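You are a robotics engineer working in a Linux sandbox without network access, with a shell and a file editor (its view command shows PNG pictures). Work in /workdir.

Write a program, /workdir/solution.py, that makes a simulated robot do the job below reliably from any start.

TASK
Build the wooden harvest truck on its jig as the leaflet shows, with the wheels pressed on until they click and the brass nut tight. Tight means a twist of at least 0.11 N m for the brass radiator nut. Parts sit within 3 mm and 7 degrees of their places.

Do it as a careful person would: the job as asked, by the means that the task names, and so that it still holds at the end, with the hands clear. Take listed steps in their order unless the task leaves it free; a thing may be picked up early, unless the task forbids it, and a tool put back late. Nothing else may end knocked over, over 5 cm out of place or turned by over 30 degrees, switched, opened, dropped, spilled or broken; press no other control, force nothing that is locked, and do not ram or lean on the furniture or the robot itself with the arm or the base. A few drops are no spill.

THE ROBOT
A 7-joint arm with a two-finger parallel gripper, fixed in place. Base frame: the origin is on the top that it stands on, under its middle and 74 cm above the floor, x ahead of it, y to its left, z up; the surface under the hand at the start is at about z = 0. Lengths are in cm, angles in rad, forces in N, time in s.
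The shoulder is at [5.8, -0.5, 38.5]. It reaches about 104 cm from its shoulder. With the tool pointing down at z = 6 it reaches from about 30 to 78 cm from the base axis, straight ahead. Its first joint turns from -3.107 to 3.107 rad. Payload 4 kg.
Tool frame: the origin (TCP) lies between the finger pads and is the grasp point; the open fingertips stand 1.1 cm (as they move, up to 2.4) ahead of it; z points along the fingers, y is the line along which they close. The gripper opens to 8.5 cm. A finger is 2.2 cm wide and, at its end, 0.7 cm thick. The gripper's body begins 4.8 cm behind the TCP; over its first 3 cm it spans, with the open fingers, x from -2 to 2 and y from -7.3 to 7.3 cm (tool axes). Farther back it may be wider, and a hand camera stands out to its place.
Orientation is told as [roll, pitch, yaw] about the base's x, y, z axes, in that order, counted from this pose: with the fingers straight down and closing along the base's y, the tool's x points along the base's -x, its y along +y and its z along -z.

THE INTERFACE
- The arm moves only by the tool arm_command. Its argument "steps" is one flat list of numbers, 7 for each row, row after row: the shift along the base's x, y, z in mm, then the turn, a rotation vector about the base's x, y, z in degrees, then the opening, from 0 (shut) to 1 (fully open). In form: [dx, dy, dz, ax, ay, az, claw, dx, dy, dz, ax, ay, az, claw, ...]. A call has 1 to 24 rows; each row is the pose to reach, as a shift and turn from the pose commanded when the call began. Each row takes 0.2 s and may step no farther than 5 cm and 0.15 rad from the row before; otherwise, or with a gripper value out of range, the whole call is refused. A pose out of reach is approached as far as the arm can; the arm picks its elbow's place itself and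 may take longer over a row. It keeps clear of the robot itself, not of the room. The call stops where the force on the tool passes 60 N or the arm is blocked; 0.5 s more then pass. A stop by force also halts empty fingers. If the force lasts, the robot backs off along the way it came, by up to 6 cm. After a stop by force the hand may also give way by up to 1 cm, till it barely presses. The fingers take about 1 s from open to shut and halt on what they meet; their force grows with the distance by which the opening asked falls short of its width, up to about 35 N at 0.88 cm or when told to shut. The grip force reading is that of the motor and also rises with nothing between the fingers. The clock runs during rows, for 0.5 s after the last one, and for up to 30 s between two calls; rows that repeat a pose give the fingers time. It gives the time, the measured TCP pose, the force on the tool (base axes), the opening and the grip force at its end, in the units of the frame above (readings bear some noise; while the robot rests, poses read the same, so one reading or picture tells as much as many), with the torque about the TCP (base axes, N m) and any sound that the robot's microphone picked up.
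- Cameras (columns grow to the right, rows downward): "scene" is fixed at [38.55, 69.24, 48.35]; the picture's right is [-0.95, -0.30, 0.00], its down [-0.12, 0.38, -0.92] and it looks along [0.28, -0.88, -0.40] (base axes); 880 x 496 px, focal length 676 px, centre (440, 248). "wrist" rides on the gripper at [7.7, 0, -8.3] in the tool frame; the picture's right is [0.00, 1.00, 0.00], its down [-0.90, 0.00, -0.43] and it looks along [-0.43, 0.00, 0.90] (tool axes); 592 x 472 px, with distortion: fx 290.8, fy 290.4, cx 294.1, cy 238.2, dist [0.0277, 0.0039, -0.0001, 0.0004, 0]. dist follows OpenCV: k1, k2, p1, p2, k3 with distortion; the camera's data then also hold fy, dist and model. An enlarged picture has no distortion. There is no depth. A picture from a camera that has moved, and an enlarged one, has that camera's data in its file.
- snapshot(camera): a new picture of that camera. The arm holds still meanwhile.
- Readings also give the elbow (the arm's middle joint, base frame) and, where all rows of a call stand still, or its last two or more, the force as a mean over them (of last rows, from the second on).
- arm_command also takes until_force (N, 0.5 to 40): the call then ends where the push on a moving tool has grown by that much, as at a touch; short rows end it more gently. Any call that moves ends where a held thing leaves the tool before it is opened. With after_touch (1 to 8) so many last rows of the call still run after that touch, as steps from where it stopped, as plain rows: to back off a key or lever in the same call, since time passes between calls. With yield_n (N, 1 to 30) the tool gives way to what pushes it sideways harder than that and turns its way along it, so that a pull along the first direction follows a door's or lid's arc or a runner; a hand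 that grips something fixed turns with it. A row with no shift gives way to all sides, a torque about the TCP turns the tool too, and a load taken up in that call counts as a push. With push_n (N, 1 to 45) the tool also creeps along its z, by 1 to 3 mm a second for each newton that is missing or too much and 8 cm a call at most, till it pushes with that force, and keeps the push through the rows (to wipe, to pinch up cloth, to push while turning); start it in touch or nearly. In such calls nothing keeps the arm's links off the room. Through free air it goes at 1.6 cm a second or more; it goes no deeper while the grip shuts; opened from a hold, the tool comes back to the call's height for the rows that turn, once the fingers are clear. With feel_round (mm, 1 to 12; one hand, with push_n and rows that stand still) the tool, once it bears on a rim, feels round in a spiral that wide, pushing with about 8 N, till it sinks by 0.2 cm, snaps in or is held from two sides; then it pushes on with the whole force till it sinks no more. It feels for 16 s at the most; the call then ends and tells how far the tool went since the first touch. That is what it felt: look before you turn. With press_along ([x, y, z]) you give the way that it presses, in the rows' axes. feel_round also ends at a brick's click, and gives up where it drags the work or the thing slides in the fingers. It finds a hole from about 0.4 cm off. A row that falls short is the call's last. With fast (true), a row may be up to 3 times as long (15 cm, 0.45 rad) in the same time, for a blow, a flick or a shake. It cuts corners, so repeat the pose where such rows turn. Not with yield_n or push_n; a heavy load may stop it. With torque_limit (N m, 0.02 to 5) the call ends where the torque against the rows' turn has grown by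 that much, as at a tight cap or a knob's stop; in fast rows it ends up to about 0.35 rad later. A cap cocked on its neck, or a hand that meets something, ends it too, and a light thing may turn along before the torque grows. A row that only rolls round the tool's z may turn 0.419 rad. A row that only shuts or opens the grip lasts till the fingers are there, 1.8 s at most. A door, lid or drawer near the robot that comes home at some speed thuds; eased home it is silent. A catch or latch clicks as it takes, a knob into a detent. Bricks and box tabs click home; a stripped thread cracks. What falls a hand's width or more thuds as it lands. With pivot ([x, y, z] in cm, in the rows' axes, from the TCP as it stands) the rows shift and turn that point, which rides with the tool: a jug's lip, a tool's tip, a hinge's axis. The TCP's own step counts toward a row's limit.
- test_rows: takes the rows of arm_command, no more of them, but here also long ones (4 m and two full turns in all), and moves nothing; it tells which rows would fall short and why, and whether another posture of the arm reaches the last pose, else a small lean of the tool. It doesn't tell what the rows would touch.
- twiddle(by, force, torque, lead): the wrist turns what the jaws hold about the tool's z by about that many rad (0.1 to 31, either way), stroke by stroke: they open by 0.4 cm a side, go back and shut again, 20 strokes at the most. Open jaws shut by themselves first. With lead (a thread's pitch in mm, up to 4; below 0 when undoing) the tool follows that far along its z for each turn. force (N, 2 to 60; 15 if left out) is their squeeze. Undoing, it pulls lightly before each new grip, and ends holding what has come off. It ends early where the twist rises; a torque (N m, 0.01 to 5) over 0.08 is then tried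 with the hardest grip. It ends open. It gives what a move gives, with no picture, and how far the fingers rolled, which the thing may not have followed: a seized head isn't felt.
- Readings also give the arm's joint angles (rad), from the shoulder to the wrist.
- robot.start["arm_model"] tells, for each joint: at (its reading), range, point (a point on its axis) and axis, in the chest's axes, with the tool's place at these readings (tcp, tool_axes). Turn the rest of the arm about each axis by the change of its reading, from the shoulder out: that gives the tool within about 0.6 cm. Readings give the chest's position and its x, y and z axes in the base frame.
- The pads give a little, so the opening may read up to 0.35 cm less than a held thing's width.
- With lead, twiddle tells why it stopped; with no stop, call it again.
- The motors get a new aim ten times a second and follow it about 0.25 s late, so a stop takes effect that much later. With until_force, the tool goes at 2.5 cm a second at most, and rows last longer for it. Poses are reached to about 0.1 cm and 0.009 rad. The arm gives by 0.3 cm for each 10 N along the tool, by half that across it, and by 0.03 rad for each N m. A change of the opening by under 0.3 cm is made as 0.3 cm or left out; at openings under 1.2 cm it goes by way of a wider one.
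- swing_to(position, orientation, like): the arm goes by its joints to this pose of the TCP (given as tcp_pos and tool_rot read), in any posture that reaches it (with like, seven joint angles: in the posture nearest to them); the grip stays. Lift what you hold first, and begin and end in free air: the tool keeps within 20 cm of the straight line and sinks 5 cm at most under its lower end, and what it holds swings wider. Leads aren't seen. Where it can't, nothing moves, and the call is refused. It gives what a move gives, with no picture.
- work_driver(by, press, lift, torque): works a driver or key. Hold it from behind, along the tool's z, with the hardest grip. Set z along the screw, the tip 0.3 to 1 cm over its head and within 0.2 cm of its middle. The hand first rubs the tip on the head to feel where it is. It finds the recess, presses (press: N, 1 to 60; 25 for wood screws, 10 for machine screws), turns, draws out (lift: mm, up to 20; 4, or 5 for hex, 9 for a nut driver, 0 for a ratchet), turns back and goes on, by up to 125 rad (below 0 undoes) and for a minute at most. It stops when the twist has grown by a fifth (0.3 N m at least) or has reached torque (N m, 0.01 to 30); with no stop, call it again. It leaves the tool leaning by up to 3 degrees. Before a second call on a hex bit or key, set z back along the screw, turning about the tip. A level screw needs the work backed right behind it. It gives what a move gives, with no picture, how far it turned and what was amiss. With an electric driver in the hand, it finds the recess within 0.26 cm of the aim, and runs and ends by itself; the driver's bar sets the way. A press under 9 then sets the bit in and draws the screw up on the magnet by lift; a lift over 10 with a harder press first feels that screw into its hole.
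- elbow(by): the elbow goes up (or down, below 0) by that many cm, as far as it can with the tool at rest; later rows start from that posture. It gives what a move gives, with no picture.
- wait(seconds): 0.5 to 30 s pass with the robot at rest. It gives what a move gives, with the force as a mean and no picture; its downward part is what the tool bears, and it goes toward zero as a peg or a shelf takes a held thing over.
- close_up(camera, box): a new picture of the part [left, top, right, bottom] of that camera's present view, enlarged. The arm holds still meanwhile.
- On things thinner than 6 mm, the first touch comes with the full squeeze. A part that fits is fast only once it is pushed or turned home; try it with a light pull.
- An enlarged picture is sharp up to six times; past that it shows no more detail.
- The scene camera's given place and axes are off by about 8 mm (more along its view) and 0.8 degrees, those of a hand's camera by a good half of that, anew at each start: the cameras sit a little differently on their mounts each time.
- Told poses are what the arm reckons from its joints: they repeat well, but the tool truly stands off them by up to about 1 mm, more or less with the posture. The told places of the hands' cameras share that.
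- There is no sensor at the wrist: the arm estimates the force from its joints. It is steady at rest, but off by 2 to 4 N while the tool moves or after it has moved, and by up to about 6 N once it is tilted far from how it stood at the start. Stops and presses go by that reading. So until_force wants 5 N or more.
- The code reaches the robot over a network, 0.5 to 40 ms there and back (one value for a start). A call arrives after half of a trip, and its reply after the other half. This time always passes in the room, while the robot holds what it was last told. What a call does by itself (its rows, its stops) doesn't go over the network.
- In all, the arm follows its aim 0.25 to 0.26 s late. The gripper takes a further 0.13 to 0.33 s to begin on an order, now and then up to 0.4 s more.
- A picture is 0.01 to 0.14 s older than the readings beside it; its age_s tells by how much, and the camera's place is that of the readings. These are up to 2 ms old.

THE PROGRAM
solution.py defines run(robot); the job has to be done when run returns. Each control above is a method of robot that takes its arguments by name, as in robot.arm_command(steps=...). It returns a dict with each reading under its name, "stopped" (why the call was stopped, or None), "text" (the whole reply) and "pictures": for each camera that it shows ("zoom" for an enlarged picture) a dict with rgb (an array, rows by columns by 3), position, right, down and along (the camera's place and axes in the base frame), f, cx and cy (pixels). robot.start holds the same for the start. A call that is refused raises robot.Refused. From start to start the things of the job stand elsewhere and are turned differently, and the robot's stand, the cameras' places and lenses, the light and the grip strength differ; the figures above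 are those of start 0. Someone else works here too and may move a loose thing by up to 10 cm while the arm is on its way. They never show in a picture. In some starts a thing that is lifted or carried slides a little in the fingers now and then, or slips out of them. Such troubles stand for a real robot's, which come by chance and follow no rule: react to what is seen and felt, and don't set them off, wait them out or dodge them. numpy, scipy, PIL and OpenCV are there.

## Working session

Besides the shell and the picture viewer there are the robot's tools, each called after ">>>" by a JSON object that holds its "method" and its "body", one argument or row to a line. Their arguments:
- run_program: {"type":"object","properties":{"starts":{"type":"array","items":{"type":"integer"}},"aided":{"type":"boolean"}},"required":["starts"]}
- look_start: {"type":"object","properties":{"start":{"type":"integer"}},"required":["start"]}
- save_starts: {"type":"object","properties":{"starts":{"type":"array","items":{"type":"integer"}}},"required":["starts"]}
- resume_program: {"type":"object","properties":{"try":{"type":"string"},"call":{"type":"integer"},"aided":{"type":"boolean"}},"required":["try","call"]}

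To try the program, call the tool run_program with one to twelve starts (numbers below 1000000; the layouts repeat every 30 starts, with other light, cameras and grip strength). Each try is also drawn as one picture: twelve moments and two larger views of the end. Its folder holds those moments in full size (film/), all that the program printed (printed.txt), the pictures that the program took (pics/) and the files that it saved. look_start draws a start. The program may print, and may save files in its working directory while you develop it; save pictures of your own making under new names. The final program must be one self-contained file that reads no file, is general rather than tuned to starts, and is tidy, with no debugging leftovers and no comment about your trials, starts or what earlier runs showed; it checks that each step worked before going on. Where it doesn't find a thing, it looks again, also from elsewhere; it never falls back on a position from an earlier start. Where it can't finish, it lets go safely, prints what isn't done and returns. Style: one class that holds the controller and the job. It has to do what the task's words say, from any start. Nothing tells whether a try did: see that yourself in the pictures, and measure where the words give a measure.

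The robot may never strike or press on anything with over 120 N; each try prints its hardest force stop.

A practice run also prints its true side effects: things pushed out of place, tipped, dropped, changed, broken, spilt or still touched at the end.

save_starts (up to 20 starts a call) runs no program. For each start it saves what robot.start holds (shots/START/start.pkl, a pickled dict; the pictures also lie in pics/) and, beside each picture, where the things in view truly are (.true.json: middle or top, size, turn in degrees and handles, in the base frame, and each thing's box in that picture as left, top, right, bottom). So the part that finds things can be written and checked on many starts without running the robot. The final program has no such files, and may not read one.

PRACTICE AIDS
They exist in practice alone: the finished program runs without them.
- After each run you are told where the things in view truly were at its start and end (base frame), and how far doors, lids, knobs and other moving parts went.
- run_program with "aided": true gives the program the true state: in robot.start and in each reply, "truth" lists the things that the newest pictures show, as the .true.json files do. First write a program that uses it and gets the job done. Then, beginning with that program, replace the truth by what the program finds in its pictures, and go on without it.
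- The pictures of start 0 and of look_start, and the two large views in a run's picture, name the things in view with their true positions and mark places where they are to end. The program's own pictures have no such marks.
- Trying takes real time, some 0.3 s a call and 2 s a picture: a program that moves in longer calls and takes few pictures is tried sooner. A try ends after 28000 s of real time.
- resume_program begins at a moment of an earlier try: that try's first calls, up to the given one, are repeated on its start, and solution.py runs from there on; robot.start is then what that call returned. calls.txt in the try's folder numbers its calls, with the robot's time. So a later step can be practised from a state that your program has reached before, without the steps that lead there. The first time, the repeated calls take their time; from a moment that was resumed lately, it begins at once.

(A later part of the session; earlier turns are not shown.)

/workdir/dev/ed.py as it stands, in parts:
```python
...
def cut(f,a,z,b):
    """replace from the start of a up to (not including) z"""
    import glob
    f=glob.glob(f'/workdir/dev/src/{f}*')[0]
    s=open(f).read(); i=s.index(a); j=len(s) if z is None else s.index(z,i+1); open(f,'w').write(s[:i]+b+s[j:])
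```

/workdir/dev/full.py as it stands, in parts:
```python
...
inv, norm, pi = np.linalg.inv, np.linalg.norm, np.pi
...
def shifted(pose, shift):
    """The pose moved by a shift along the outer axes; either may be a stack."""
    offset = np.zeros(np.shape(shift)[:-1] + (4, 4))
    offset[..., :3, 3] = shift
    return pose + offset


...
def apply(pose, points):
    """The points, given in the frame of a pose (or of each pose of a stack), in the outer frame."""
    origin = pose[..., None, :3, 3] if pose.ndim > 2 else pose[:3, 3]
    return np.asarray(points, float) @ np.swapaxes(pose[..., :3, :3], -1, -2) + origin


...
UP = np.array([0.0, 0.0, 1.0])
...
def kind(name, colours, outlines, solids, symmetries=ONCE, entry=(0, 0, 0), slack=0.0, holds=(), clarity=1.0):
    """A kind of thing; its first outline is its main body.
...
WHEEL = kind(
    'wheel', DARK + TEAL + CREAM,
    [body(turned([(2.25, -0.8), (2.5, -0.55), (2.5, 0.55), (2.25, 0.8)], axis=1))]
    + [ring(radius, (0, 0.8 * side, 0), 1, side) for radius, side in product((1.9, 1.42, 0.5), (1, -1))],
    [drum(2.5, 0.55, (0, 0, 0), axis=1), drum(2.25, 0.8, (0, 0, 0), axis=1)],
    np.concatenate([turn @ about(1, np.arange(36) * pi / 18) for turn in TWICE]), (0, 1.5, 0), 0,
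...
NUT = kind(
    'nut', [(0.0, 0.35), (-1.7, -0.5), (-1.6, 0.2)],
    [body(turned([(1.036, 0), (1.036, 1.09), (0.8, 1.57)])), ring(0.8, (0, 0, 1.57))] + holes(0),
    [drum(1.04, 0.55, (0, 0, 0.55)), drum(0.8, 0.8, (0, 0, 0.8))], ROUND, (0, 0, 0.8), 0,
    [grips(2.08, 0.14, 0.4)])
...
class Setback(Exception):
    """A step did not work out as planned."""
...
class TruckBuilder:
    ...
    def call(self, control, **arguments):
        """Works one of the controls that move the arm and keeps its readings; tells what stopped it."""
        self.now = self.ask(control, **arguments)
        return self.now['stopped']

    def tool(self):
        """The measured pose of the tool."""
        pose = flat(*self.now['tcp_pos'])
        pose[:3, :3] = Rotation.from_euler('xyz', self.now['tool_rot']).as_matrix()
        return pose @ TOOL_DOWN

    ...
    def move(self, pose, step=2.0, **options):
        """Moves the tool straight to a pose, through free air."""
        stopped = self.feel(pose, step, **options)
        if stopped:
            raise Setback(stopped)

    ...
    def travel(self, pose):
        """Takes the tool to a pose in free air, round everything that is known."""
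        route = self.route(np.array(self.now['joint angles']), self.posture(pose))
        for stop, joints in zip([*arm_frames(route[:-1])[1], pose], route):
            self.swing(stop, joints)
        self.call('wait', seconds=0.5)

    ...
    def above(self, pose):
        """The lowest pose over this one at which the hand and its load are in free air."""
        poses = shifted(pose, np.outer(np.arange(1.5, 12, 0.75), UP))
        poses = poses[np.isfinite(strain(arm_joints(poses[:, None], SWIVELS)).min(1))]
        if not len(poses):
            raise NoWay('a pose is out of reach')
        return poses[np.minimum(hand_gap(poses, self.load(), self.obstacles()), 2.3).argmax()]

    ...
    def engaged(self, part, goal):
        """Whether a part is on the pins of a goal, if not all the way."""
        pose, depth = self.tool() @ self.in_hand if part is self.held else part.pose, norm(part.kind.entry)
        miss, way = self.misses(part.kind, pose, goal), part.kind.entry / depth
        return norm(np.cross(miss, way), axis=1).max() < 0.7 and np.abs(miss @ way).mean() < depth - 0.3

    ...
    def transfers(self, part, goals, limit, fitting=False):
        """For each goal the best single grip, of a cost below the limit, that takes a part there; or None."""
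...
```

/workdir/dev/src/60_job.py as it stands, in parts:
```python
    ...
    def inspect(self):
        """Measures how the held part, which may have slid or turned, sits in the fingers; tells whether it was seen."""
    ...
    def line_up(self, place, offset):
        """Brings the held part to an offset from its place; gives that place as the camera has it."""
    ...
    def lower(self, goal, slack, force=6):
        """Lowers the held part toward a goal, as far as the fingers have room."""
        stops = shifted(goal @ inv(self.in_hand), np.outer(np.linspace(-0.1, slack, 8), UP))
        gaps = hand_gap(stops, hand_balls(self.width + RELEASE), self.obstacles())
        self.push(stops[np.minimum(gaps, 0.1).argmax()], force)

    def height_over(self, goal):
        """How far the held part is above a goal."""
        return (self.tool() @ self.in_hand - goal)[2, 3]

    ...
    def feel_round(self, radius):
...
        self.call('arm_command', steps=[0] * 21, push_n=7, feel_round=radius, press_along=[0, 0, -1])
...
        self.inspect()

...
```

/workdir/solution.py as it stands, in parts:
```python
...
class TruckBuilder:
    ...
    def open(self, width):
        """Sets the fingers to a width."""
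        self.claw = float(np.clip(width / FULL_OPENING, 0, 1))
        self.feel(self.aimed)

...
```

```bash
cd /workdir && cat > /tmp/e6.py <<'EOF'
import sys; sys.path.insert(0,'/workdir/dev')
from ed import sub, cut
cut('60',"    def feel_round(self, radius):","        part.lost = True  # Until",'''    def feel_round(self, radius):
        """Lets the held part feel for a hole, in a spiral of this many mm; the arm ends aimed a little deeper."""
        self.call('arm_command', steps=[0] * 21, push_n=7, feel_round=radius, press_along=[0, 0, -1])
        self.aimed = shifted(self.tool(), -0.25 * UP)
        self.inspect()

    def set_on_pins(self, goal):
        """Lowers the held part, pushing harder and then feeling round if it catches; tells whether it is on its pins."""
        part, slack = self.held, self.held.kind.slack
        for force in (6, 12):
            self.lower(goal, slack, force)
            self.inspect()
            if self.height_over(goal) < slack + 0.15:
                break
        if not self.engaged(part, goal):
            self.feel_round(4)
        if self.engaged(part, goal) and self.height_over(goal) > slack + 0.15:
            self.feel_round(2)
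        return self.engaged(part, goal)

    def insert(self, goal):
        """Carries the held part to its place on the truck, seats it, lets go and checks it."""
        part, thing, place, planned = self.held, self.held.kind, inv(self.chassis) @ goal, self.in_hand
        offset = goal[:3, :3] @ thing.entry * (1 + 0.35 / norm(thing.entry))
        seat = self.press_wheel if thing is WHEEL else self.screw_nut if thing is NUT else self.set_on_pins
        if self.engaged(part, goal):
            seat(goal)
        else:
            self.travel(self.above(shifted(goal @ inv(planned), offset)))
            seen = self.line_up(place, offset)
            slid = np.abs(apply(self.in_hand - planned, thing.skin)).max() > 0.2
            if slid and not any(self.transfers(part, [goal], np.inf, fitting=True)):
                raise Setback(f'the {thing.name} has slid too far in the fingers')
            if not seat(seen):
                self.move(shifted(seen @ inv(self.in_hand), offset), 0.3)
                raise Setback(f'the {thing.name} does not go in')
''')
EOF
python /tmp/e6.py && dev/build.sh && awk 'length>120 {print FILENAME":"FNR":"$0}' dev/src/*.py; sed -n '/def press_wheel/,/def is_home/p' dev/src/60_job.py
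```

```text
dev/src/60_job.py:152:        """Lowers the held part, pushing harder and then feeling round if it catches; tells whether it is on its pins."""
    def press_wheel(self, goal):
        """Slides the held wheel onto its axle and presses on, by small steps, just till it clicks."""
        home, at_rest = goal @ inv(self.in_hand), np.array(self.now['wrist_force'])
        way = -goal[:3, :3] @ WHEEL.entry / norm(WHEEL.entry)
        for depth in np.arange(max((self.aimed - home)[:3, 3] @ way, -0.2), 0.45, 0.06):
            stopped = self.feel(shifted(home, depth * way), 0.1, until_force=8)
            self.held.fast = 'snap' in self.now['text']
            if self.held.fast or stopped or (at_rest - self.now['wrist_force']) @ way > 11:
                break
        return self.held.fast

    def twist(self, angle, torque):
        """Screws the nut on by an angle or until the twist has risen to a torque; tells what stopped it."""
        stopped = self.call('twiddle', by=angle, force=15, torque=torque, lead=1.0)
        self.aimed, self.claw = self.tool(), self.opening() / FULL_OPENING
        return stopped or ''

    def screw_nut(self, goal):
        """Sets the held nut on its thread and turns it until it is tight; tells whether it took the thread.

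        The torque is known only roughly, so the nut has to stop a fresh turn at once, and then gets a firmer one.
        """
        nut, height = self.held, min(THREAD - 0.3, self.height_over(goal) - 0.1)
        self.feel(shifted(goal @ inv(self.in_hand), height * UP), 0.04, until_force=6)
        if self.height_over(goal) > THREAD + 0.15:
            return False
        for _ in range(7):
            stopped = self.twist(30, TIGHT)
            if stopped and 'torque asked for' not in stopped:
                break
            nut.fast = bool(stopped) and self.now['fingers rolled'] < 1
            self.feel(shifted(self.aimed, ((goal - self.aimed)[2, 3] + fingertip(self.width) + 0.5) * UP))
            if nut.fast:
                self.twist(0.6, FIRM)
                break
        return True

    def feel_round(self, radius):
        """Lets the held part feel for a hole, in a spiral of this many mm; the arm ends aimed a little deeper."""
        self.call('arm_command', steps=[0] * 21, push_n=7, feel_round=radius, press_along=[0, 0, -1])
        self.aimed = shifted(self.tool(), -0.25 * UP)
        self.inspect()

    def set_on_pins(self, goal):
        """Lowers the held part, pushing harder and then feeling round if it catches; tells whether it is on its pins."""
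        part, slack = self.held, self.held.kind.slack
        for force in (6, 12):
            self.lower(goal, slack, force)
            self.inspect()
            if self.height_over(goal) < slack + 0.15:
                break
        if not self.engaged(part, goal):
            self.feel_round(4)
        if self.engaged(part, goal) and self.height_over(goal) > slack + 0.15:
            self.feel_round(2)
        return self.engaged(part, goal)

    def insert(self, goal):
        """Carries the held part to its place on the truck, seats it, lets go and checks it."""
        part, thing, place, planned = self.held, self.held.kind, inv(self.chassis) @ goal, self.in_hand
        offset = goal[:3, :3] @ thing.entry * (1 + 0.35 / norm(thing.entry))
        seat = self.press_wheel if thing is WHEEL else self.screw_nut if thing is NUT else self.set_on_pins
        if self.engaged(part, goal):
            seat(goal)
        else:
            self.travel(self.above(shifted(goal @ inv(planned), offset)))
            seen = self.line_up(place, offset)
            slid = np.abs(apply(self.in_hand - planned, thing.skin)).max() > 0.2
            if slid and not any(self.transfers(part, [goal], np.inf, fitting=True)):
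                raise Setback(f'the {thing.name} has slid too far in the fingers')
            if not seat(seen):
                self.move(shifted(seen @ inv(self.in_hand), offset), 0.3)
                raise Setback(f'the {thing.name} does not go in')
        part.lost = True  # Until it is seen in its place.
        self.let_go(goal)
        view = self.look()
        seen = self.truck_in(view, self.chassis) @ place
        guesses = [shifted(seen, height * UP) for height in np.arange(0, thing.slack + 0.3, 0.3)]
        pose, quality = self.refit([view], thing, guesses, SEATED, reach=0.25, solids=self.cover(part))
        part.pose, part.lost = self.chassis @ place, quality < 0.45 or not self.is_home(part, pose, seen)

    def is_home(self, part, pose, goal):
```

```bash
cd /workdir && awk 'length>120 {print FILENAME":"FNR}' dev/src/*.py; sed -n 140,260p dev/src/60_job.py; cat dev/build.sh; ls
```

```text
dev/src/60_job.py:152
            if nut.fast:
                self.twist(0.6, FIRM)
                break
        return True

    def feel_round(self, radius):
        """Lets the held part feel for a hole, in a spiral of this many mm; the arm ends aimed a little deeper."""
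        self.call('arm_command', steps=[0] * 21, push_n=7, feel_round=radius, press_along=[0, 0, -1])
        self.aimed = shifted(self.tool(), -0.25 * UP)
        self.inspect()

    def set_on_pins(self, goal):
        """Lowers the held part, pushing harder and then feeling round if it catches; tells whether it is on its pins."""
        part, slack = self.held, self.held.kind.slack
        for force in (6, 12):
            self.lower(goal, slack, force)
            self.inspect()
            if self.height_over(goal) < slack + 0.15:
                break
        if not self.engaged(part, goal):
            self.feel_round(4)
        if self.engaged(part, goal) and self.height_over(goal) > slack + 0.15:
            self.feel_round(2)
        return self.engaged(part, goal)

    def insert(self, goal):
        """Carries the held part to its place on the truck, seats it, lets go and checks it."""
        part, thing, place, planned = self.held, self.held.kind, inv(self.chassis) @ goal, self.in_hand
        offset = goal[:3, :3] @ thing.entry * (1 + 0.35 / norm(thing.entry))
        seat = self.press_wheel if thing is WHEEL else self.screw_nut if thing is NUT else self.set_on_pins
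        if self.engaged(part, goal):
            seat(goal)
        else:
            self.travel(self.above(shifted(goal @ inv(planned), offset)))
            seen = self.line_up(place, offset)
            slid = np.abs(apply(self.in_hand - planned, thing.skin)).max() > 0.2
            if slid and not any(self.transfers(part, [goal], np.inf, fitting=True)):
                raise Setback(f'the {thing.name} has slid too far in the fingers')
            if not seat(seen):
                self.move(shifted(seen @ inv(self.in_hand), offset), 0.3)
                raise Setback(f'the {thing.name} does not go in')
        part.lost = True  # Until it is seen in its place.
        self.let_go(goal)
        view = self.look()
        seen = self.truck_in(view, self.chassis) @ place
        guesses = [shifted(seen, height * UP) for height in np.arange(0, thing.slack + 0.3, 0.3)]
        pose, quality = self.refit([view], thing, guesses, SEATED, reach=0.25, solids=self.cover(part))
        part.pose, part.lost = self.chassis @ place, quality < 0.45 or not self.is_home(part, pose, seen)

    def is_home(self, part, pose, goal):
        """Whether a part at a pose is done with."""
        return np.abs(self.misses(part.kind, pose, goal)).max() < 0.25 and (part.fast or part.kind.slack > 0)

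    def put_down(self, goal):
        """Sets the held part on the table, or back on its rack."""
        thing = self.held.kind
        self.travel(self.above(goal @ inv(self.in_hand)))
        self.inspect()
        racked, slack = self.racked(thing, goal), self.table_slack(self.held)
        hover = (thing.entry[2] if racked else slack) + 0.45
        self.move(shifted(goal @ inv(self.in_hand), hover * UP), 1.0, until_force=8)
        if not racked:
            self.lower(goal, slack)
        elif not self.set_on_pins(goal):
            raise Setback(f'the {thing.name} does not go back on its rack')
        self.let_go(goal)

    def drag(self, plan):
        """Presses the shut fingertips on a part and draws it along the table."""
        self.open(0)
        self.travel(plan.take @ flat(z=-5))
        self.move(shifted(plan.take, 1.2 * UP), 1.0, until_force=8)
        plan.part.pose, plan.part.lost = shifted(plan.part.pose, plan.by), True
        self.push(shifted(plan.take, -0.3 * UP))
        self.feel(shifted(self.aimed, plan.by), 0.3, push_n=7, press_along=[0, 0, -1])
        self.move(self.aimed @ flat(z=-5), 1.0)

    def let_go(self, pose):
        """Leaves the held part at a pose and draws the hand back."""
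        self.open(self.width + RELEASE)
        self.held.pose, self.held = pose, None
        self.move(self.aimed @ flat(z=-7), 0.7)

    # The job.

    def recover(self, plan):
        """Gets back into free air after a setback, and notes a part that has left the hand or a move that failed."""
        self.call('wait', seconds=1)
        part = self.held
        if part and (abs(self.opening() - self.width) > 0.45 or self.opening() < 0.15):
            part.pose, part.lost, self.held = self.tool() @ self.in_hand, True, None
        elif plan:
            self.failed.append(plan.goal @ inv(self.in_hand) if part else plan.take)
            if part and plan.fitting and self.engaged(part, plan.goal):
                part.lost = True
                self.let_go(self.tool() @ self.in_hand)
        if not self.held and self.room(np.array([self.now['joint angles']]))[0] < 2:
            self.feel(self.aimed @ flat(z=-4), 1.0, until_force=10)
        self.feel(self.above(self.aimed), 1.0, until_force=10)

    def carry_out(self, plan, goal):
        """Takes up the part of a plan or, if it is in the hand, brings it to the plan's end."""
        if plan.goal is None:
            self.drag(plan)
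        elif plan.part is not self.held:
            self.grasp(plan)
            if not (plan.fitting and self.engaged(plan.part, goal)):
                self.lift()
        elif plan.fitting:
            self.gripped, self.in_hand = (pose @ inv(plan.goal) @ goal for pose in (self.gripped, self.in_hand))
            plan.goal = goal
            self.insert(goal)
        else:
            self.put_down(plan.goal)

    def install(self, thing, place):
        """Gets a part of a kind to its place on the truck."""
        self.failed, reviewed = [], 0
        for _ in range(40):
            goal, plan = self.chassis @ place, None
            try:
#!/bin/bash
# usage: build.sh [extra dev file appended instead of the plain run()]
cd /workdir
cat dev/src/*.py > dev/full.py
if [ -n "$1" ]; then cat dev/full.py "$@" > solution.py; else cp dev/full.py solution.py; fi
dev
pics
runs
shots
solution.py
start0
```

```bash
cd /workdir && sed -i 's|"""Lowers the held part, pushing harder and then feeling round if it catches; tells whether it is on its pins."""|"""Lowers the held part, pushing harder and feeling round if it catches; tells whether it is on its pins."""|' dev/src/60_job.py && awk 'length>120 {print FILENAME":"FNR}' dev/src/*.py; bash dev/build.sh dev/diag.py; python -c "import ast;ast.parse(open('solution.py').read())"; cat dev/diag.py | head -60; cat dev/odd.sh
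```

```text
import time, pickle, os, traceback
np.set_printoptions(precision=2,suppress=True,linewidth=170)
def _sh(P): return '%.2f %.2f %.2f|%.1f %.1f %.1f'%(*P[:3,3],*np.degrees(Rotation.from_matrix(P[:3,:3]).as_rotvec()))
def _up(P):
    v=P[2,:3]; k=np.abs(v).argmax(); return ('+' if v[k]>0 else '-')+'xyz'[k]+'%.0f'%np.degrees(np.arccos(min(1,abs(v[k]))))
class Dev(TruckBuilder):
    log=[]; tag=''; n=0; F=open('diag.txt','w')
    def say(self,*a): print(f'[{self.n} {self.now["time"]:.0f}]',*a,file=self.F,flush=True)
    def view_of(self,pic):
        v=super().view_of(pic); self.n+=1
        self.log.append(dict(tag=self.tag,n=self.n,pic=pic,read={k:x for k,x in self.now.items() if k not in('pictures',)},mount=self.mount_error,chassis=self.chassis,fits=[],
            state=[(p.kind.name,p.pose,p.place,p.lost) for p in self.parts],screens=self.screens,held=self.held and self.held.kind.name,held_k=self.held and [p for p in self.parts if p.kind is self.held.kind and p.place is None].index(self.held),in_hand=self.in_hand,width=self.width)); v.entry=self.log[-1]; return v
    def call(self,c,**a):
        st=super().call(c,**a); r=self.now; self.n+=1
        extra=[l[:70] if 'stopped in' in l else l for k,l in enumerate(r['text'].split('\n')) if ('heard' in l or 'stopped' in l or 'reach' in l or (c=='twiddle' and k>11)) and 'joints allow' not in l]
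        if extra or self.loud: self.say('   ',c,np.array(r['tcp_pos']),'F',np.array(r['wrist_force']),'op',r['opening'],' / '.join(extra)[:600],'|',st if c=='twiddle' else '')
        return st
    loud=False; depth=0
    def search(self,part):
        try: return super().search(part)
        finally:
            for t in self.now.get('truth',[]):
                if t['name'].endswith(part.kind.name.split()[-1]): self.say('  TRUTH',t['name'],t['centre'],'yaw',t['yaw'],'tilt',t['tilt'],t['foot_top_z'])
    def posed(self,views,thing,spot,last,known):
        t=time.time(); self.depth+=1; p,q=super().posed(views,thing,spot,last,known); self.depth-=1
        self.say('  posed',len(self.log)-1,len(views),'views',thing.name,'spot',spot,p is not None and ('at',apply(p,thing.middle),'on truck',apply(inv(self.chassis)@p,thing.middle),_up(p)),'q %.2f'%q,'%.0fs'%(time.time()-t))
        for v in views if p is not None else (): v.entry['fits'].append((thing.name,p,p,q))
        return p,q
    def next_move(self,thing,goal):
        t=time.time(); plan=super().next_move(thing,goal)
        if time.time()-t>10 or not plan: self.say('  planned',thing.name,bool(plan),'%.0fs'%(time.time()-t))
        if not plan: self.look()
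        return plan
    def is_home(self,part,pose,goal):
        m=np.abs(self.misses(part.kind,pose,goal)).max(0); r=super().is_home(part,pose,goal)
        if 1e-3<m.max()<1.5 and pose is not part.pose or (m.max()<1.5 and not r): self.say('  MISS',part.kind.name,m,r)
        return r
    def fit(self,views,thing,pose,*a,**k):
        p,q=super().fit(views,thing,pose,*a,**k)
        if not self.depth: self.note(views,thing,pose,p,q)
        return p,q
    def inspect(self):
        old=self.in_hand; self.depth+=1; ok=super().inspect(); self.depth-=1; th=self.held.kind
        self.say('  inspect',len(self.log)-1,th.name,apply(self.in_hand-old,th.middle),np.degrees(turn_between(old,self.in_hand)).round(1),'' if ok else 'UNSEEN')
        self.log[-1]['fits'].append((th.name,self.tool()@old,self.tool()@self.in_hand,float(ok))); return ok
    def note(self,views,thing,pose,p,q):
        ax=self.chassis if thing.name=='chassis' and self.chassis is not None else self.tool()
        d=ax[:3,:3].T@(apply(p,thing.middle)-apply(pose,thing.middle)); r=np.degrees(ax[:3,:3].T@turn_between(pose,p))
        self.say('  fit',len(self.log)-1,thing.name,d,r.round(1),'q %.2f'%q); views[-1].entry['fits'].append((thing.name,pose,p,q))
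    def refit(self,views,thing,guesses,*a,**k):
        self.depth+=1; p,q=super().refit(views,thing,guesses,*a,**k); self.depth-=1
        if not self.depth: self.note(views,thing,guesses[len(guesses)//2],p,q)
        return p,q
    def find(self,view,thing,*a,**k):
        self.depth+=1; p,q=super().find(view,thing,*a,**k); self.depth-=1
        if q>0.3: self.say('  find',len(self.log)-1,thing.name,_sh(p),'%.2f'%q)
        return p,q
def _wrap(name,loud=False):
    def f(self,*a,**k):
# usage: odd.sh BATCH : unusual events of each run
for r in /workdir/runs/$1_start*; do echo "== ${r##*/} $(grep -c 'put_down' $r/diag.txt) put-downs, $(grep END $r/diag.txt | cut -d' ' -f4-6)"
grep "SETBACK in [a-z_]* \|posed\|MISS.*False\|UNSEEN\|planned\|review\|drag \|thud\|falls short\|cost [0-9][0-9]\.\|grasp.*cost [6-9]" $r/diag.txt | sed "s/array(//g; s/)//g; s/; the commanded pos[a-z ]*//; s/('at', \[[^]]*\], //; s/spot \[[^]]*\]//; s/  */ /g" | cut -c1-${2:-130} | head -${3:-14}; done
```

>>> {"method": "run_program", "body": {
  "starts": [71,73,74,75,76,77,78,79,90,93],
  "aided": true
}}

```text
start 71: the program ran to its end; ended at 932 s after 443 calls; force stops 0; side effects: none; picture: runs/047_start71/film.png
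truly, at the start (base frame, cm): teal truck hood middle [27.0, -39.8, 1.7], turned 51.0 degrees; teal truck cab middle [10.4, -32.5, 3.3], turned -31.0 degrees; slatted truck side middle [73.7, -32.7, 2.7], turned -8.0 degrees; slatted truck side middle [74.2, -29.0, 2.7], turned -8.0 degrees; cream truck tailgate middle [73.1, -36.5, 2.6], turned 82.0 degrees; silver truck grille middle [72.6, -40.3, 2.9], turned 82.0 degrees; little hay bale middle [39.8, -39.2, 0.8], turned -116.0 degrees; orange wooden pumpkin middle [35.1, -15.5, 2.0], turned -41.0 degrees; white wooden pumpkin middle [93.4, -13.5, 2.0], turned 175.0 degrees; wooden truck wheel middle [24.7, -28.2, 3.3], turned 7.0 degrees; wooden truck wheel middle [24.3, -24.2, 3.3], turned 7.0 degrees; wooden truck wheel middle [23.8, -20.2, 3.3], turned 7.0 degrees; wooden truck wheel middle [23.4, -16.2, 3.3], turned 7.0 degrees; brass radiator nut middle [58.7, -44.7, 0.9], turned 164.0 degrees; wooden truck chassis middle [46.9, -28.0, 5.6], turned 0.0 degrees; wheel holder middle [23.9, -22.2, 0.7], turned 7.0 degrees
truly, at the end (base frame, cm): teal truck hood middle [39.8, -27.9, 5.9], turned -1.0 degrees; teal truck cab middle [46.1, -28.0, 7.5], turned -1.0 degrees; slatted truck side middle [53.3, -30.5, 5.1], turned -1.0 degrees; slatted truck side middle [53.4, -25.6, 5.1], turned -1.0 degrees; cream truck tailgate middle [58.1, -28.2, 5.0], turned -1.0 degrees; silver truck grille middle [36.1, -27.8, 5.3], turned -1.0 degrees; little hay bale middle [53.3, -28.1, 5.0], turned -1.0 degrees; orange wooden pumpkin middle [51.3, -28.0, 7.8], turned -56.0 degrees; white wooden pumpkin middle [55.3, -28.1, 7.8], turned 40.0 degrees; wooden truck wheel middle [39.7, -23.7, 3.5], turned 179.0 degrees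; wooden truck wheel middle [53.9, -24.0, 3.5], turned -1.0 degrees; wooden truck wheel middle [39.6, -32.0, 3.5], turned -1.0 degrees; wooden truck wheel middle [53.8, -32.2, 3.5], turned -1.0 degrees; brass radiator nut middle [38.6, -27.8, 8.4], turned 109.0 degrees; wooden truck chassis middle [46.9, -28.0, 5.6], turned -1.0 degrees; rail holder middle [73.4, -34.6, 0.9], turned -8.0 degrees
The truck is built.

start 73: the program ran to its end; ended at 881 s after 438 calls; force stops 0; side effects: none; picture: runs/047_start73/film.png
truly, at the start (base frame, cm): teal truck hood middle [51.8, 48.0, 1.7], turned -49.0 degrees; teal truck cab middle [72.0, 47.0, 3.3], turned 144.0 degrees; slatted truck side middle [24.1, 36.8, 2.7], turned -161.0 degrees; slatted truck side middle [25.3, 33.2, 2.7], turned -161.0 degrees; cream truck tailgate middle [22.8, 40.4, 2.6], turned -71.0 degrees; silver truck grille middle [21.6, 44.0, 2.9], turned -71.0 degrees; little hay bale middle [45.6, 20.3, 0.8], turned 94.0 degrees; orange wooden pumpkin middle [10.6, 33.2, 2.0], turned 106.0 degrees; white wooden pumpkin middle [21.5, 17.3, 2.0], turned -98.0 degrees; wooden truck wheel middle [72.8, 29.5, 3.3], turned 166.0 degrees; wooden truck wheel middle [71.8, 25.6, 3.3], turned 166.0 degrees; wooden truck wheel middle [70.8, 21.7, 3.3], turned 166.0 degrees; wooden truck wheel middle [69.8, 17.9, 3.3], turned 166.0 degrees; brass radiator nut middle [80.1, 42.1, 0.9], turned -12.0 degrees; rail holder middle [23.4, 38.6, 0.9], turned -161.0 degrees
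truly, at the end (base frame, cm): teal truck hood middle [55.2, 32.9, 5.9], turned 178.0 degrees; teal truck cab middle [49.0, 33.0, 7.5], turned 179.0 degrees; slatted truck side middle [41.7, 30.7, 5.1], turned 179.0 degrees; slatted truck side middle [41.8, 35.6, 5.1], turned 179.0 degrees; cream truck tailgate middle [37.0, 33.2, 5.0], turned 179.0 degrees; silver truck grille middle [59.0, 32.8, 5.3], turned 179.0 degrees; little hay bale middle [41.7, 33.2, 5.0], turned -1.0 degrees; orange wooden pumpkin middle [43.7, 33.1, 7.8], turned 153.0 degrees; white wooden pumpkin middle [39.7, 33.1, 7.8], turned 3.0 degrees; wooden truck wheel middle [41.3, 37.2, 3.5], turned 179.0 degrees; wooden truck wheel middle [55.3, 28.7, 3.5], turned 179.0 degrees; wooden truck wheel middle [55.5, 37.0, 3.5], turned -1.0 degrees; wooden truck wheel middle [41.1, 29.0, 3.5], turned -1.0 degrees; brass radiator nut middle [56.4, 32.8, 8.4], turned -126.0 degrees; wooden truck chassis middle [48.1, 33.0, 5.6], turned 179.0 degrees; rail holder middle [23.4, 38.6, 0.9], turned -161.0 degrees
The truck is built.

start 74: the program ran to its end; ended at 972 s after 472 calls; force stops 0; side effects: none; picture: runs/047_start74/film.png
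truly, at the start (base frame, cm): teal truck hood middle [84.6, -26.8, 1.7], turned -161.0 degrees; teal truck cab middle [79.3, 0.6, 3.3], turned 155.0 degrees; slatted truck side middle [25.7, -11.7, 2.7], turned -160.0 degrees; slatted truck side middle [27.0, -15.3, 2.7], turned -160.0 degrees; cream truck tailgate middle [24.4, -8.2, 2.6], turned -70.0 degrees; silver truck grille middle [23.0, -4.6, 2.9], turned -70.0 degrees; little hay bale middle [52.1, -23.3, 0.8], turned -11.0 degrees; orange wooden pumpkin middle [62.4, 0.8, 2.0], turned 61.0 degrees; white wooden pumpkin middle [7.8, -15.4, 2.0], turned -170.0 degrees; wooden truck wheel middle [71.2, -13.3, 3.3], turned 149.0 degrees; wooden truck wheel middle [69.1, -16.7, 3.3], turned 149.0 degrees; wooden truck wheel middle [67.1, -20.1, 3.3], turned 149.0 degrees; wooden truck wheel middle [65.0, -23.6, 3.3], turned 149.0 degrees; brass radiator nut middle [40.6, -17.4, 0.9], turned -52.0 degrees; truck leaflet middle [35.6, -38.6, 13.3], turned -179.0 degrees; rail holder middle [25.0, -10.0, 0.9], turned -160.0 degrees
truly, at the end (base frame, cm): teal truck hood middle [55.2, -7.1, 5.9], turned 179.0 degrees; teal truck cab middle [48.9, -7.0, 7.5], turned 179.0 degrees; slatted truck side middle [41.7, -4.4, 5.1], turned 179.0 degrees; slatted truck side middle [41.7, -9.4, 5.1], turned 179.0 degrees; cream truck tailgate middle [36.9, -6.8, 5.0], turned 179.0 degrees; silver truck grille middle [59.0, -7.2, 5.3], turned 179.0 degrees; little hay bale middle [41.8, -6.9, 5.0], turned -1.0 degrees; orange wooden pumpkin middle [43.7, -6.9, 7.8], turned -109.0 degrees; white wooden pumpkin middle [39.7, -6.9, 7.8], turned -109.0 degrees; wooden truck wheel middle [55.5, -3.0, 3.5], turned 179.0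 degrees; wooden truck wheel middle [41.3, -2.7, 3.5], turned 179.0 degrees; wooden truck wheel middle [55.3, -11.3, 3.5], turned -1.0 degrees; wooden truck wheel middle [41.1, -11.0, 3.5], turned -1.0 degrees; brass radiator nut middle [56.4, -7.1, 8.4], turned 180.0 degrees; wooden truck chassis middle [48.1, -7.0, 5.6], turned 179.0 degrees; rail holder middle [25.0, -10.0, 0.9], turned -159.0 degrees
The truck is built.

start 75: the program ran to its end; ended at 995 s after 471 calls; force stops 0; side effects: none; picture: runs/047_start75/film.png
truly, at the start (base frame, cm): teal truck hood middle [46.0, -4.4, 1.7], turned -90.0 degrees; teal truck cab middle [31.7, -15.8, 3.3], turned 58.0 degrees; slatted truck side middle [61.2, 36.5, 2.7], turned 48.0 degrees; slatted truck side middle [58.4, 39.1, 2.7], turned 48.0 degrees; cream truck tailgate middle [64.0, 34.0, 2.6], turned 138.0 degrees; silver truck grille middle [66.8, 31.4, 2.9], turned 138.0 degrees; little hay bale middle [74.1, 25.5, 0.8], turned 164.0 degrees; orange wooden pumpkin middle [85.7, 32.4, 2.0], turned -91.0 degrees; white wooden pumpkin middle [75.3, 47.8, 2.0], turned 121.0 degrees; wooden truck wheel middle [37.1, -1.5, 3.3], turned 46.0 degrees; wooden truck wheel middle [34.2, 1.3, 3.3], turned 46.0 degrees; wooden truck wheel middle [31.4, 4.0, 3.3], turned 46.0 degrees; wooden truck wheel middle [28.5, 6.8, 3.3], turned 46.0 degrees; brass radiator nut middle [14.6, 17.9, 0.9], turned 131.0 degrees; truck leaflet middle [32.2, 39.5, 13.3], turned 42.0 degrees; wooden truck chassis middle [49.4, 16.9, 5.6], turned 45.0 degrees
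truly, at the end (base frame, cm): teal truck hood middle [44.3, 12.0, 5.9], turned 43.0 degrees; teal truck cab middle [48.8, 16.3, 7.5], turned 44.0 degrees; slatted truck side middle [52.4, 23.1, 5.1], turned 45.0 degrees; slatted truck side middle [55.7, 19.6, 5.1], turned 44.0 degrees; cream truck tailgate middle [57.5, 24.6, 5.0], turned 44.0 degrees; silver truck grille middle [41.6, 9.3, 5.3], turned 43.0 degrees; little hay bale middle [54.1, 21.4, 5.0], turned -135.0 degrees; orange wooden pumpkin middle [52.6, 19.9, 7.8], turned 147.0 degrees; white wooden pumpkin middle [55.5, 22.7, 7.8], turned -15.0 degrees; wooden truck wheel middle [41.3, 14.8, 3.5], turned -136.0 degrees; wooden truck wheel middle [51.5, 24.7, 3.5], turned -136.0 degrees; wooden truck wheel middle [47.0, 8.9, 3.5], turned 44.0 degrees; wooden truck wheel middle [57.3, 18.7, 3.5], turned 44.0 degrees; brass radiator nut middle [43.5, 11.1, 8.4], turned 87.0 degrees; wooden truck chassis middle [49.4, 16.9, 5.6], turned 44.0 degrees; rail holder middle [62.6, 35.3, 0.9], turned 48.0 degrees
nut: the held thing left the tool; the commanded pose is now the measured one
The truck is built.

start 76: the program ran to its end; ended at 888 s after 438 calls; force stops 0; side effects: none; picture: runs/047_start76/film.png
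truly, at the start (base frame, cm): teal truck hood middle [69.5, -45.2, 1.7], turned 93.0 degrees; teal truck cab middle [76.3, -35.7, 3.3], turned 138.0 degrees; slatted truck side middle [40.1, 13.5, 2.7], turned 132.0 degrees; slatted truck side middle [37.3, 10.9, 2.7], turned 132.0 degrees; cream truck tailgate middle [42.9, 16.0, 2.6], turned -138.0 degrees; silver truck grille middle [45.8, 18.6, 2.9], turned -138.0 degrees; little hay bale middle [58.8, -27.9, 0.8], turned 42.0 degrees; orange wooden pumpkin middle [30.1, 19.2, 2.0], turned -85.0 degrees; white wooden pumpkin middle [46.9, -16.2, 2.0], turned 151.0 degrees; wooden truck wheel middle [78.8, -17.8, 3.3], turned 133.0 degrees; wooden truck wheel middle [75.8, -20.5, 3.3], turned 133.0 degrees; wooden truck wheel middle [72.9, -23.3, 3.3], turned 133.0 degrees; wooden truck wheel middle [70.0, -26.0, 3.3], turned 133.0 degrees; brass radiator nut middle [77.8, -28.3, 0.9], turned -47.0 degrees; wooden truck chassis middle [57.3, -10.7, 5.6], turned 135.0 degrees; rail holder middle [41.5, 14.8, 0.9], turned 132.0 degrees
truly, at the end (base frame, cm): teal truck hood middle [62.3, -15.8, 5.9], turned 135.0 degrees; teal truck cab middle [57.9, -11.3, 7.5], turned 134.0 degrees; slatted truck side middle [51.1, -7.7, 5.1], turned 134.0 degrees; slatted truck side middle [54.6, -4.3, 5.1], turned 134.0 degrees; cream truck tailgate middle [49.6, -2.6, 5.0], turned -46.0 degrees; silver truck grille middle [64.9, -18.5, 5.3], turned 134.0 degrees; little hay bale middle [52.9, -6.0, 5.0], turned -46.0 degrees; orange wooden pumpkin middle [54.3, -7.5, 7.8], turned 5.0 degrees; white wooden pumpkin middle [51.5, -4.6, 7.8], turned 150.0 degrees; wooden truck wheel middle [55.5, -2.8, 3.5], turned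 -46.0 degrees; wooden truck wheel middle [65.4, -13.0, 3.5], turned 134.0 degrees; wooden truck wheel middle [49.6, -8.6, 3.5], turned 134.0 degrees; wooden truck wheel middle [59.4, -18.8, 3.5], turned -46.0 degrees; brass radiator nut middle [63.1, -16.6, 8.4], turned 78.0 degrees; wooden truck chassis middle [57.3, -10.7, 5.6], turned 134.0 degrees; rail holder middle [41.5, 14.8, 0.9], turned 132.0 degrees
The truck is built.

start 77: the program ran to its end; ended at 941 s after 460 calls; force stops 0; side effects: none; picture: runs/047_start77/film.png
truly, at the start (base frame, cm): teal truck hood middle [57.4, 68.8, 1.7], turned 29.0 degrees; teal truck cab middle [43.5, 77.3, 3.3], turned -135.0 degrees; slatted truck side middle [2.5, 34.6, 2.7], turned -161.0 degrees; slatted truck side middle [3.7, 31.0, 2.7], turned -161.0 degrees; cream truck tailgate middle [1.2, 38.2, 2.6], turned -71.0 degrees; silver truck grille middle [0.0, 41.8, 2.9], turned -71.0 degrees; little hay bale middle [15.0, 57.3, 0.8], turned -117.0 degrees; orange wooden pumpkin middle [-12.1, 30.1, 2.0], turned -147.0 degrees; white wooden pumpkin middle [12.1, 25.6, 2.0], turned 103.0 degrees; wooden truck wheel middle [40.2, 57.9, 3.3], turned -107.0 degrees; wooden truck wheel middle [44.0, 56.7, 3.3], turned -107.0 degrees; wooden truck wheel middle [47.8, 55.5, 3.3], turned -107.0 degrees; wooden truck wheel middle [51.7, 54.4, 3.3], turned -107.0 degrees; brass radiator nut middle [36.8, 67.6, 0.9], turned 117.0 degrees; truck leaflet middle [44.7, 23.2, 13.3], turned -135.0 degrees; wooden truck chassis middle [24.8, 50.3, 5.6], turned -135.0 degrees
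truly, at the end (base frame, cm): teal truck hood middle [29.9, 55.2, 5.9], turned -135.0 degrees; teal truck cab middle [25.4, 50.9, 7.5], turned -136.0 degrees; slatted truck side middle [21.9, 44.0, 5.1], turned 45.0 degrees; slatted truck side middle [18.5, 47.5, 5.1], turned -135.0 degrees; cream truck tailgate middle [16.9, 42.4, 5.0], turned -135.0 degrees; silver truck grille middle [32.5, 57.9, 5.3], turned -135.0 degrees; little hay bale middle [20.2, 45.8, 5.0], turned -135.0 degrees; orange wooden pumpkin middle [21.7, 47.2, 7.8], turned -178.0 degrees; white wooden pumpkin middle [18.8, 44.3, 7.8], turned -139.0 degrees; wooden truck wheel middle [32.9, 52.5, 3.5], turned 45.0 degrees; wooden truck wheel middle [22.8, 42.5, 3.5], turned 45.0 degrees; wooden truck wheel middle [27.1, 58.3, 3.5], turned -135.0 degrees; wooden truck wheel middle [17.0, 48.4, 3.5], turned -135.0 degrees; brass radiator nut middle [30.7, 56.1, 8.5], turned -99.0 degrees; wooden truck chassis middle [24.8, 50.3, 5.6], turned -135.0 degrees; rail holder middle [1.9, 36.4, 0.9], turned -161.0 degrees
The truck is built.

start 78: the program ran to its end; ended at 931 s after 460 calls; force stops 0; side effects: none; picture: runs/047_start78/film.png
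truly, at the start (base frame, cm): teal truck hood middle [91.6, 9.5, 1.7], turned 77.0 degrees; teal truck cab middle [85.8, 28.5, 3.3], turned 154.0 degrees; slatted truck side middle [28.2, 23.9, 2.7], turned 176.0 degrees; slatted truck side middle [27.9, 20.1, 2.7], turned 176.0 degrees; cream truck tailgate middle [28.4, 27.7, 2.6], turned -94.0 degrees; silver truck grille middle [28.6, 31.5, 2.9], turned -94.0 degrees; little hay bale middle [46.3, 6.9, 0.8], turned 42.0 degrees; orange wooden pumpkin middle [56.9, 4.3, 2.0], turned -175.0 degrees; white wooden pumpkin middle [19.4, 1.8, 2.0], turned 14.0 degrees; wooden truck wheel middle [75.9, 13.8, 3.3], turned -156.0 degrees; wooden truck wheel middle [77.5, 10.2, 3.3], turned -156.0 degrees; wooden truck wheel middle [79.1, 6.5, 3.3], turned -156.0 degrees; wooden truck wheel middle [80.7, 2.8, 3.3], turned -156.0 degrees; brass radiator nut middle [48.2, 29.9, 0.9], turned -138.0 degrees; truck leaflet middle [48.4, -12.1, 13.3], turned -180.0 degrees; wooden truck chassis middle [53.1, 18.0, 5.6], turned 180.0 degrees
truly, at the end (base frame, cm): teal truck hood middle [60.2, 18.0, 5.9], turned -180.0 degrees; teal truck cab middle [54.0, 18.0, 7.5], turned 180.0 degrees; slatted truck side middle [46.8, 15.5, 5.1], turned 0.0 degrees; slatted truck side middle [46.7, 20.4, 5.1], turned 180.0 degrees; cream truck tailgate middle [42.0, 17.9, 5.0], turned -180.0 degrees; silver truck grille middle [64.0, 18.0, 5.3], turned -180.0 degrees; little hay bale middle [46.7, 17.9, 5.0], turned 0.0 degrees; orange wooden pumpkin middle [48.7, 18.0, 7.8], turned -132.0 degrees; white wooden pumpkin middle [44.7, 18.0, 7.8], turned 149.0 degrees; wooden truck wheel middle [60.4, 13.9, 3.5], turned 0.0 degrees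; wooden truck wheel middle [46.2, 13.8, 3.5], turned 0.0 degrees; wooden truck wheel middle [60.4, 22.1, 3.5], turned -180.0 degrees; wooden truck wheel middle [46.2, 22.1, 3.5], turned 0.0 degrees; brass radiator nut middle [61.4, 18.0, 8.4], turned -101.0 degrees; wooden truck chassis middle [53.1, 18.0, 5.6], turned -180.0 degrees; rail holder middle [28.3, 25.8, 0.9], turned 176.0 degrees
The truck is built.

start 79: the program ran to its end; ended at 858 s after 423 calls; force stops 0; side effects: none; picture: runs/047_start79/film.png
truly, at the start (base frame, cm): teal truck hood middle [44.6, 4.8, 1.7], turned -68.0 degrees; teal truck cab middle [37.6, -5.2, 3.3], turned 39.0 degrees; slatted truck side middle [62.1, 45.1, 2.7], turned 38.0 degrees; slatted truck side middle [59.8, 48.1, 2.7], turned 38.0 degrees; cream truck tailgate middle [64.5, 42.1, 2.6], turned 128.0 degrees; silver truck grille middle [66.8, 39.1, 2.9], turned 128.0 degrees; little hay bale middle [63.0, 18.5, 0.8], turned 85.0 degrees; orange wooden pumpkin middle [45.2, 35.0, 2.0], turned 12.0 degrees; white wooden pumpkin middle [69.4, 53.8, 2.0], turned 109.0 degrees; wooden truck wheel middle [28.3, 7.7, 3.3], turned 23.0 degrees; wooden truck wheel middle [26.7, 11.3, 3.3], turned 23.0 degrees; wooden truck wheel middle [25.2, 15.0, 3.3], turned 23.0 degrees; wooden truck wheel middle [23.7, 18.7, 3.3], turned 23.0 degrees; brass radiator nut middle [72.4, 27.7, 0.9], turned 160.0 degrees; wooden truck chassis middle [49.4, 24.0, 5.6], turned 45.0 degrees
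truly, at the end (base frame, cm): teal truck hood middle [44.3, 19.0, 5.9], turned 44.0 degrees; teal truck cab middle [48.8, 23.3, 7.5], turned 44.0 degrees; slatted truck side middle [52.4, 30.2, 5.1], turned 44.0 degrees; slatted truck side middle [55.7, 26.6, 5.1], turned 44.0 degrees; cream truck tailgate middle [57.5, 31.7, 5.0], turned -136.0 degrees; silver truck grille middle [41.5, 16.4, 5.3], turned 44.0 degrees; little hay bale middle [54.0, 28.4, 5.0], turned -136.0 degrees; orange wooden pumpkin middle [52.6, 27.0, 7.8], turned 18.0 degrees; white wooden pumpkin middle [55.4, 29.8, 7.8], turned 137.0 degrees; wooden truck wheel middle [57.3, 25.8, 3.5], turned 44.0 degrees; wooden truck wheel middle [47.0, 15.9, 3.5], turned 44.0 degrees; wooden truck wheel middle [51.5, 31.7, 3.5], turned -136.0 degrees; wooden truck wheel middle [41.3, 21.9, 3.5], turned 44.0 degrees; brass radiator nut middle [43.5, 18.2, 8.5], turned 137.0 degrees; wooden truck chassis middle [49.4, 24.0, 5.6], turned 44.0 degrees; rail holder middle [63.3, 43.6, 0.9], turned 38.0 degrees
The truck is built.

start 90: the program ran to its end; ended at 1358 s after 567 calls; force stops 0; side effects: none; picture: runs/047_start90/film.png
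truly, at the start (base frame, cm): teal truck hood middle [74.6, -35.8, 1.7], turned -54.0 degrees; teal truck cab middle [92.5, -26.4, 3.3], turned 152.0 degrees; slatted truck side middle [44.6, 9.5, 2.7], turned 132.0 degrees; slatted truck side middle [41.8, 7.0, 2.7], turned 132.0 degrees; cream truck tailgate middle [47.4, 12.1, 2.6], turned -138.0 degrees; silver truck grille middle [50.2, 14.6, 2.9], turned -138.0 degrees; little hay bale middle [84.6, -18.0, 0.8], turned -61.0 degrees; orange wooden pumpkin middle [60.6, 0.7, 2.0], turned 62.0 degrees; white wooden pumpkin middle [26.8, 4.3, 2.0], turned 65.0 degrees; wooden truck wheel middle [73.5, -21.8, 3.3], turned 136.0 degrees; wooden truck wheel middle [70.8, -24.7, 3.3], turned 136.0 degrees; wooden truck wheel middle [68.0, -27.6, 3.3], turned 136.0 degrees; wooden truck wheel middle [65.2, -30.5, 3.3], turned 136.0 degrees; brass radiator nut middle [49.6, -21.4, 0.9], turned -34.0 degrees; truck leaflet middle [39.4, -38.8, 13.3], turned 152.0 degrees; wooden truck chassis middle [57.3, -10.7, 5.6], turned 135.0 degrees
truly, at the end (base frame, cm): teal truck hood middle [62.4, -15.6, 5.9], turned 136.0 degrees; teal truck cab middle [58.0, -11.3, 7.5], turned 136.0 degrees; slatted truck side middle [54.4, -4.4, 5.1], turned 136.0 degrees; slatted truck side middle [51.0, -8.0, 5.1], turned 136.0 degrees; cream truck tailgate middle [49.3, -2.9, 5.0], turned -44.0 degrees; silver truck grille middle [65.1, -18.3, 5.3], turned 136.0 degrees; little hay bale middle [52.7, -6.2, 5.0], turned 136.0 degrees; orange wooden pumpkin middle [54.2, -7.6, 7.8], turned -27.0 degrees; white wooden pumpkin middle [51.3, -4.8, 7.8], turned -23.0 degrees; wooden truck wheel middle [55.3, -2.9, 3.5], turned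 -44.0 degrees; wooden truck wheel middle [59.7, -18.7, 3.5], turned -44.0 degrees; wooden truck wheel middle [49.5, -8.8, 3.5], turned -44.0 degrees; wooden truck wheel middle [65.4, -12.8, 3.5], turned 136.0 degrees; brass radiator nut middle [63.3, -16.4, 8.4], turned 123.0 degrees; wooden truck chassis middle [57.3, -10.7, 5.6], turned 136.0 degrees; rail holder middle [46.0, 10.8, 0.9], turned 132.0 degrees
grille: the grille is not where it was
The truck is built.

start 93: the program ran to its end; ended at 884 s after 430 calls; force stops 0; side effects: none; picture: runs/047_start93/film.png
truly, at the start (base frame, cm): teal truck hood middle [52.4, 58.8, 1.7], turned 30.0 degrees; teal truck cab middle [74.4, 47.1, 3.3], turned -123.0 degrees; slatted truck side middle [36.8, 4.1, 2.7], turned -107.0 degrees; slatted truck side middle [40.4, 3.0, 2.7], turned -107.0 degrees; cream truck tailgate middle [33.2, 5.2, 2.6], turned -17.0 degrees; silver truck grille middle [29.5, 6.4, 2.9], turned -17.0 degrees; little hay bale middle [38.5, 34.7, 0.8], turned 142.0 degrees; orange wooden pumpkin middle [22.4, 22.5, 2.0], turned 75.0 degrees; white wooden pumpkin middle [18.0, -2.5, 2.0], turned -5.0 degrees; wooden truck wheel middle [52.0, 45.5, 3.3], turned -108.0 degrees; wooden truck wheel middle [55.8, 44.2, 3.3], turned -108.0 degrees; wooden truck wheel middle [59.6, 43.0, 3.3], turned -108.0 degrees; wooden truck wheel middle [63.4, 41.8, 3.3], turned -108.0 degrees; brass radiator nut middle [31.1, 26.3, 0.9], turned 113.0 degrees; wooden truck chassis middle [46.0, 29.1, 5.6], turned -135.0 degrees
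truly, at the end (base frame, cm): teal truck hood middle [51.1, 34.1, 5.9], turned -135.0 degrees; teal truck cab middle [46.7, 29.8, 7.5], turned -135.0 degrees; slatted truck side middle [39.8, 26.3, 5.1], turned -135.0 degrees; slatted truck side middle [43.2, 22.8, 5.1], turned 45.0 degrees; cream truck tailgate middle [38.2, 21.2, 5.0], turned 45.0 degrees; silver truck grille middle [53.7, 36.8, 5.3], turned -135.0 degrees; little hay bale middle [41.5, 24.6, 5.0], turned -135.0 degrees; orange wooden pumpkin middle [42.9, 26.0, 7.8], turned -107.0 degrees; white wooden pumpkin middle [40.1, 23.1, 7.8], turned -79.0 degrees; wooden truck wheel middle [44.1, 21.3, 3.5], turned 45.0 degrees; wooden truck wheel middle [48.2, 37.2, 3.5], turned 45.0 degrees; wooden truck wheel middle [54.1, 31.3, 3.5], turned 45.0 degrees; wooden truck wheel middle [38.2, 27.1, 3.5], turned -135.0 degrees; brass radiator nut middle [51.9, 35.0, 8.4], turned -76.0 degrees; wooden truck chassis middle [46.0, 29.1, 5.6], turned -135.0 degrees; rail holder middle [35.0, 4.7, 0.9], turned -107.0 degrees
The truck is built.
```

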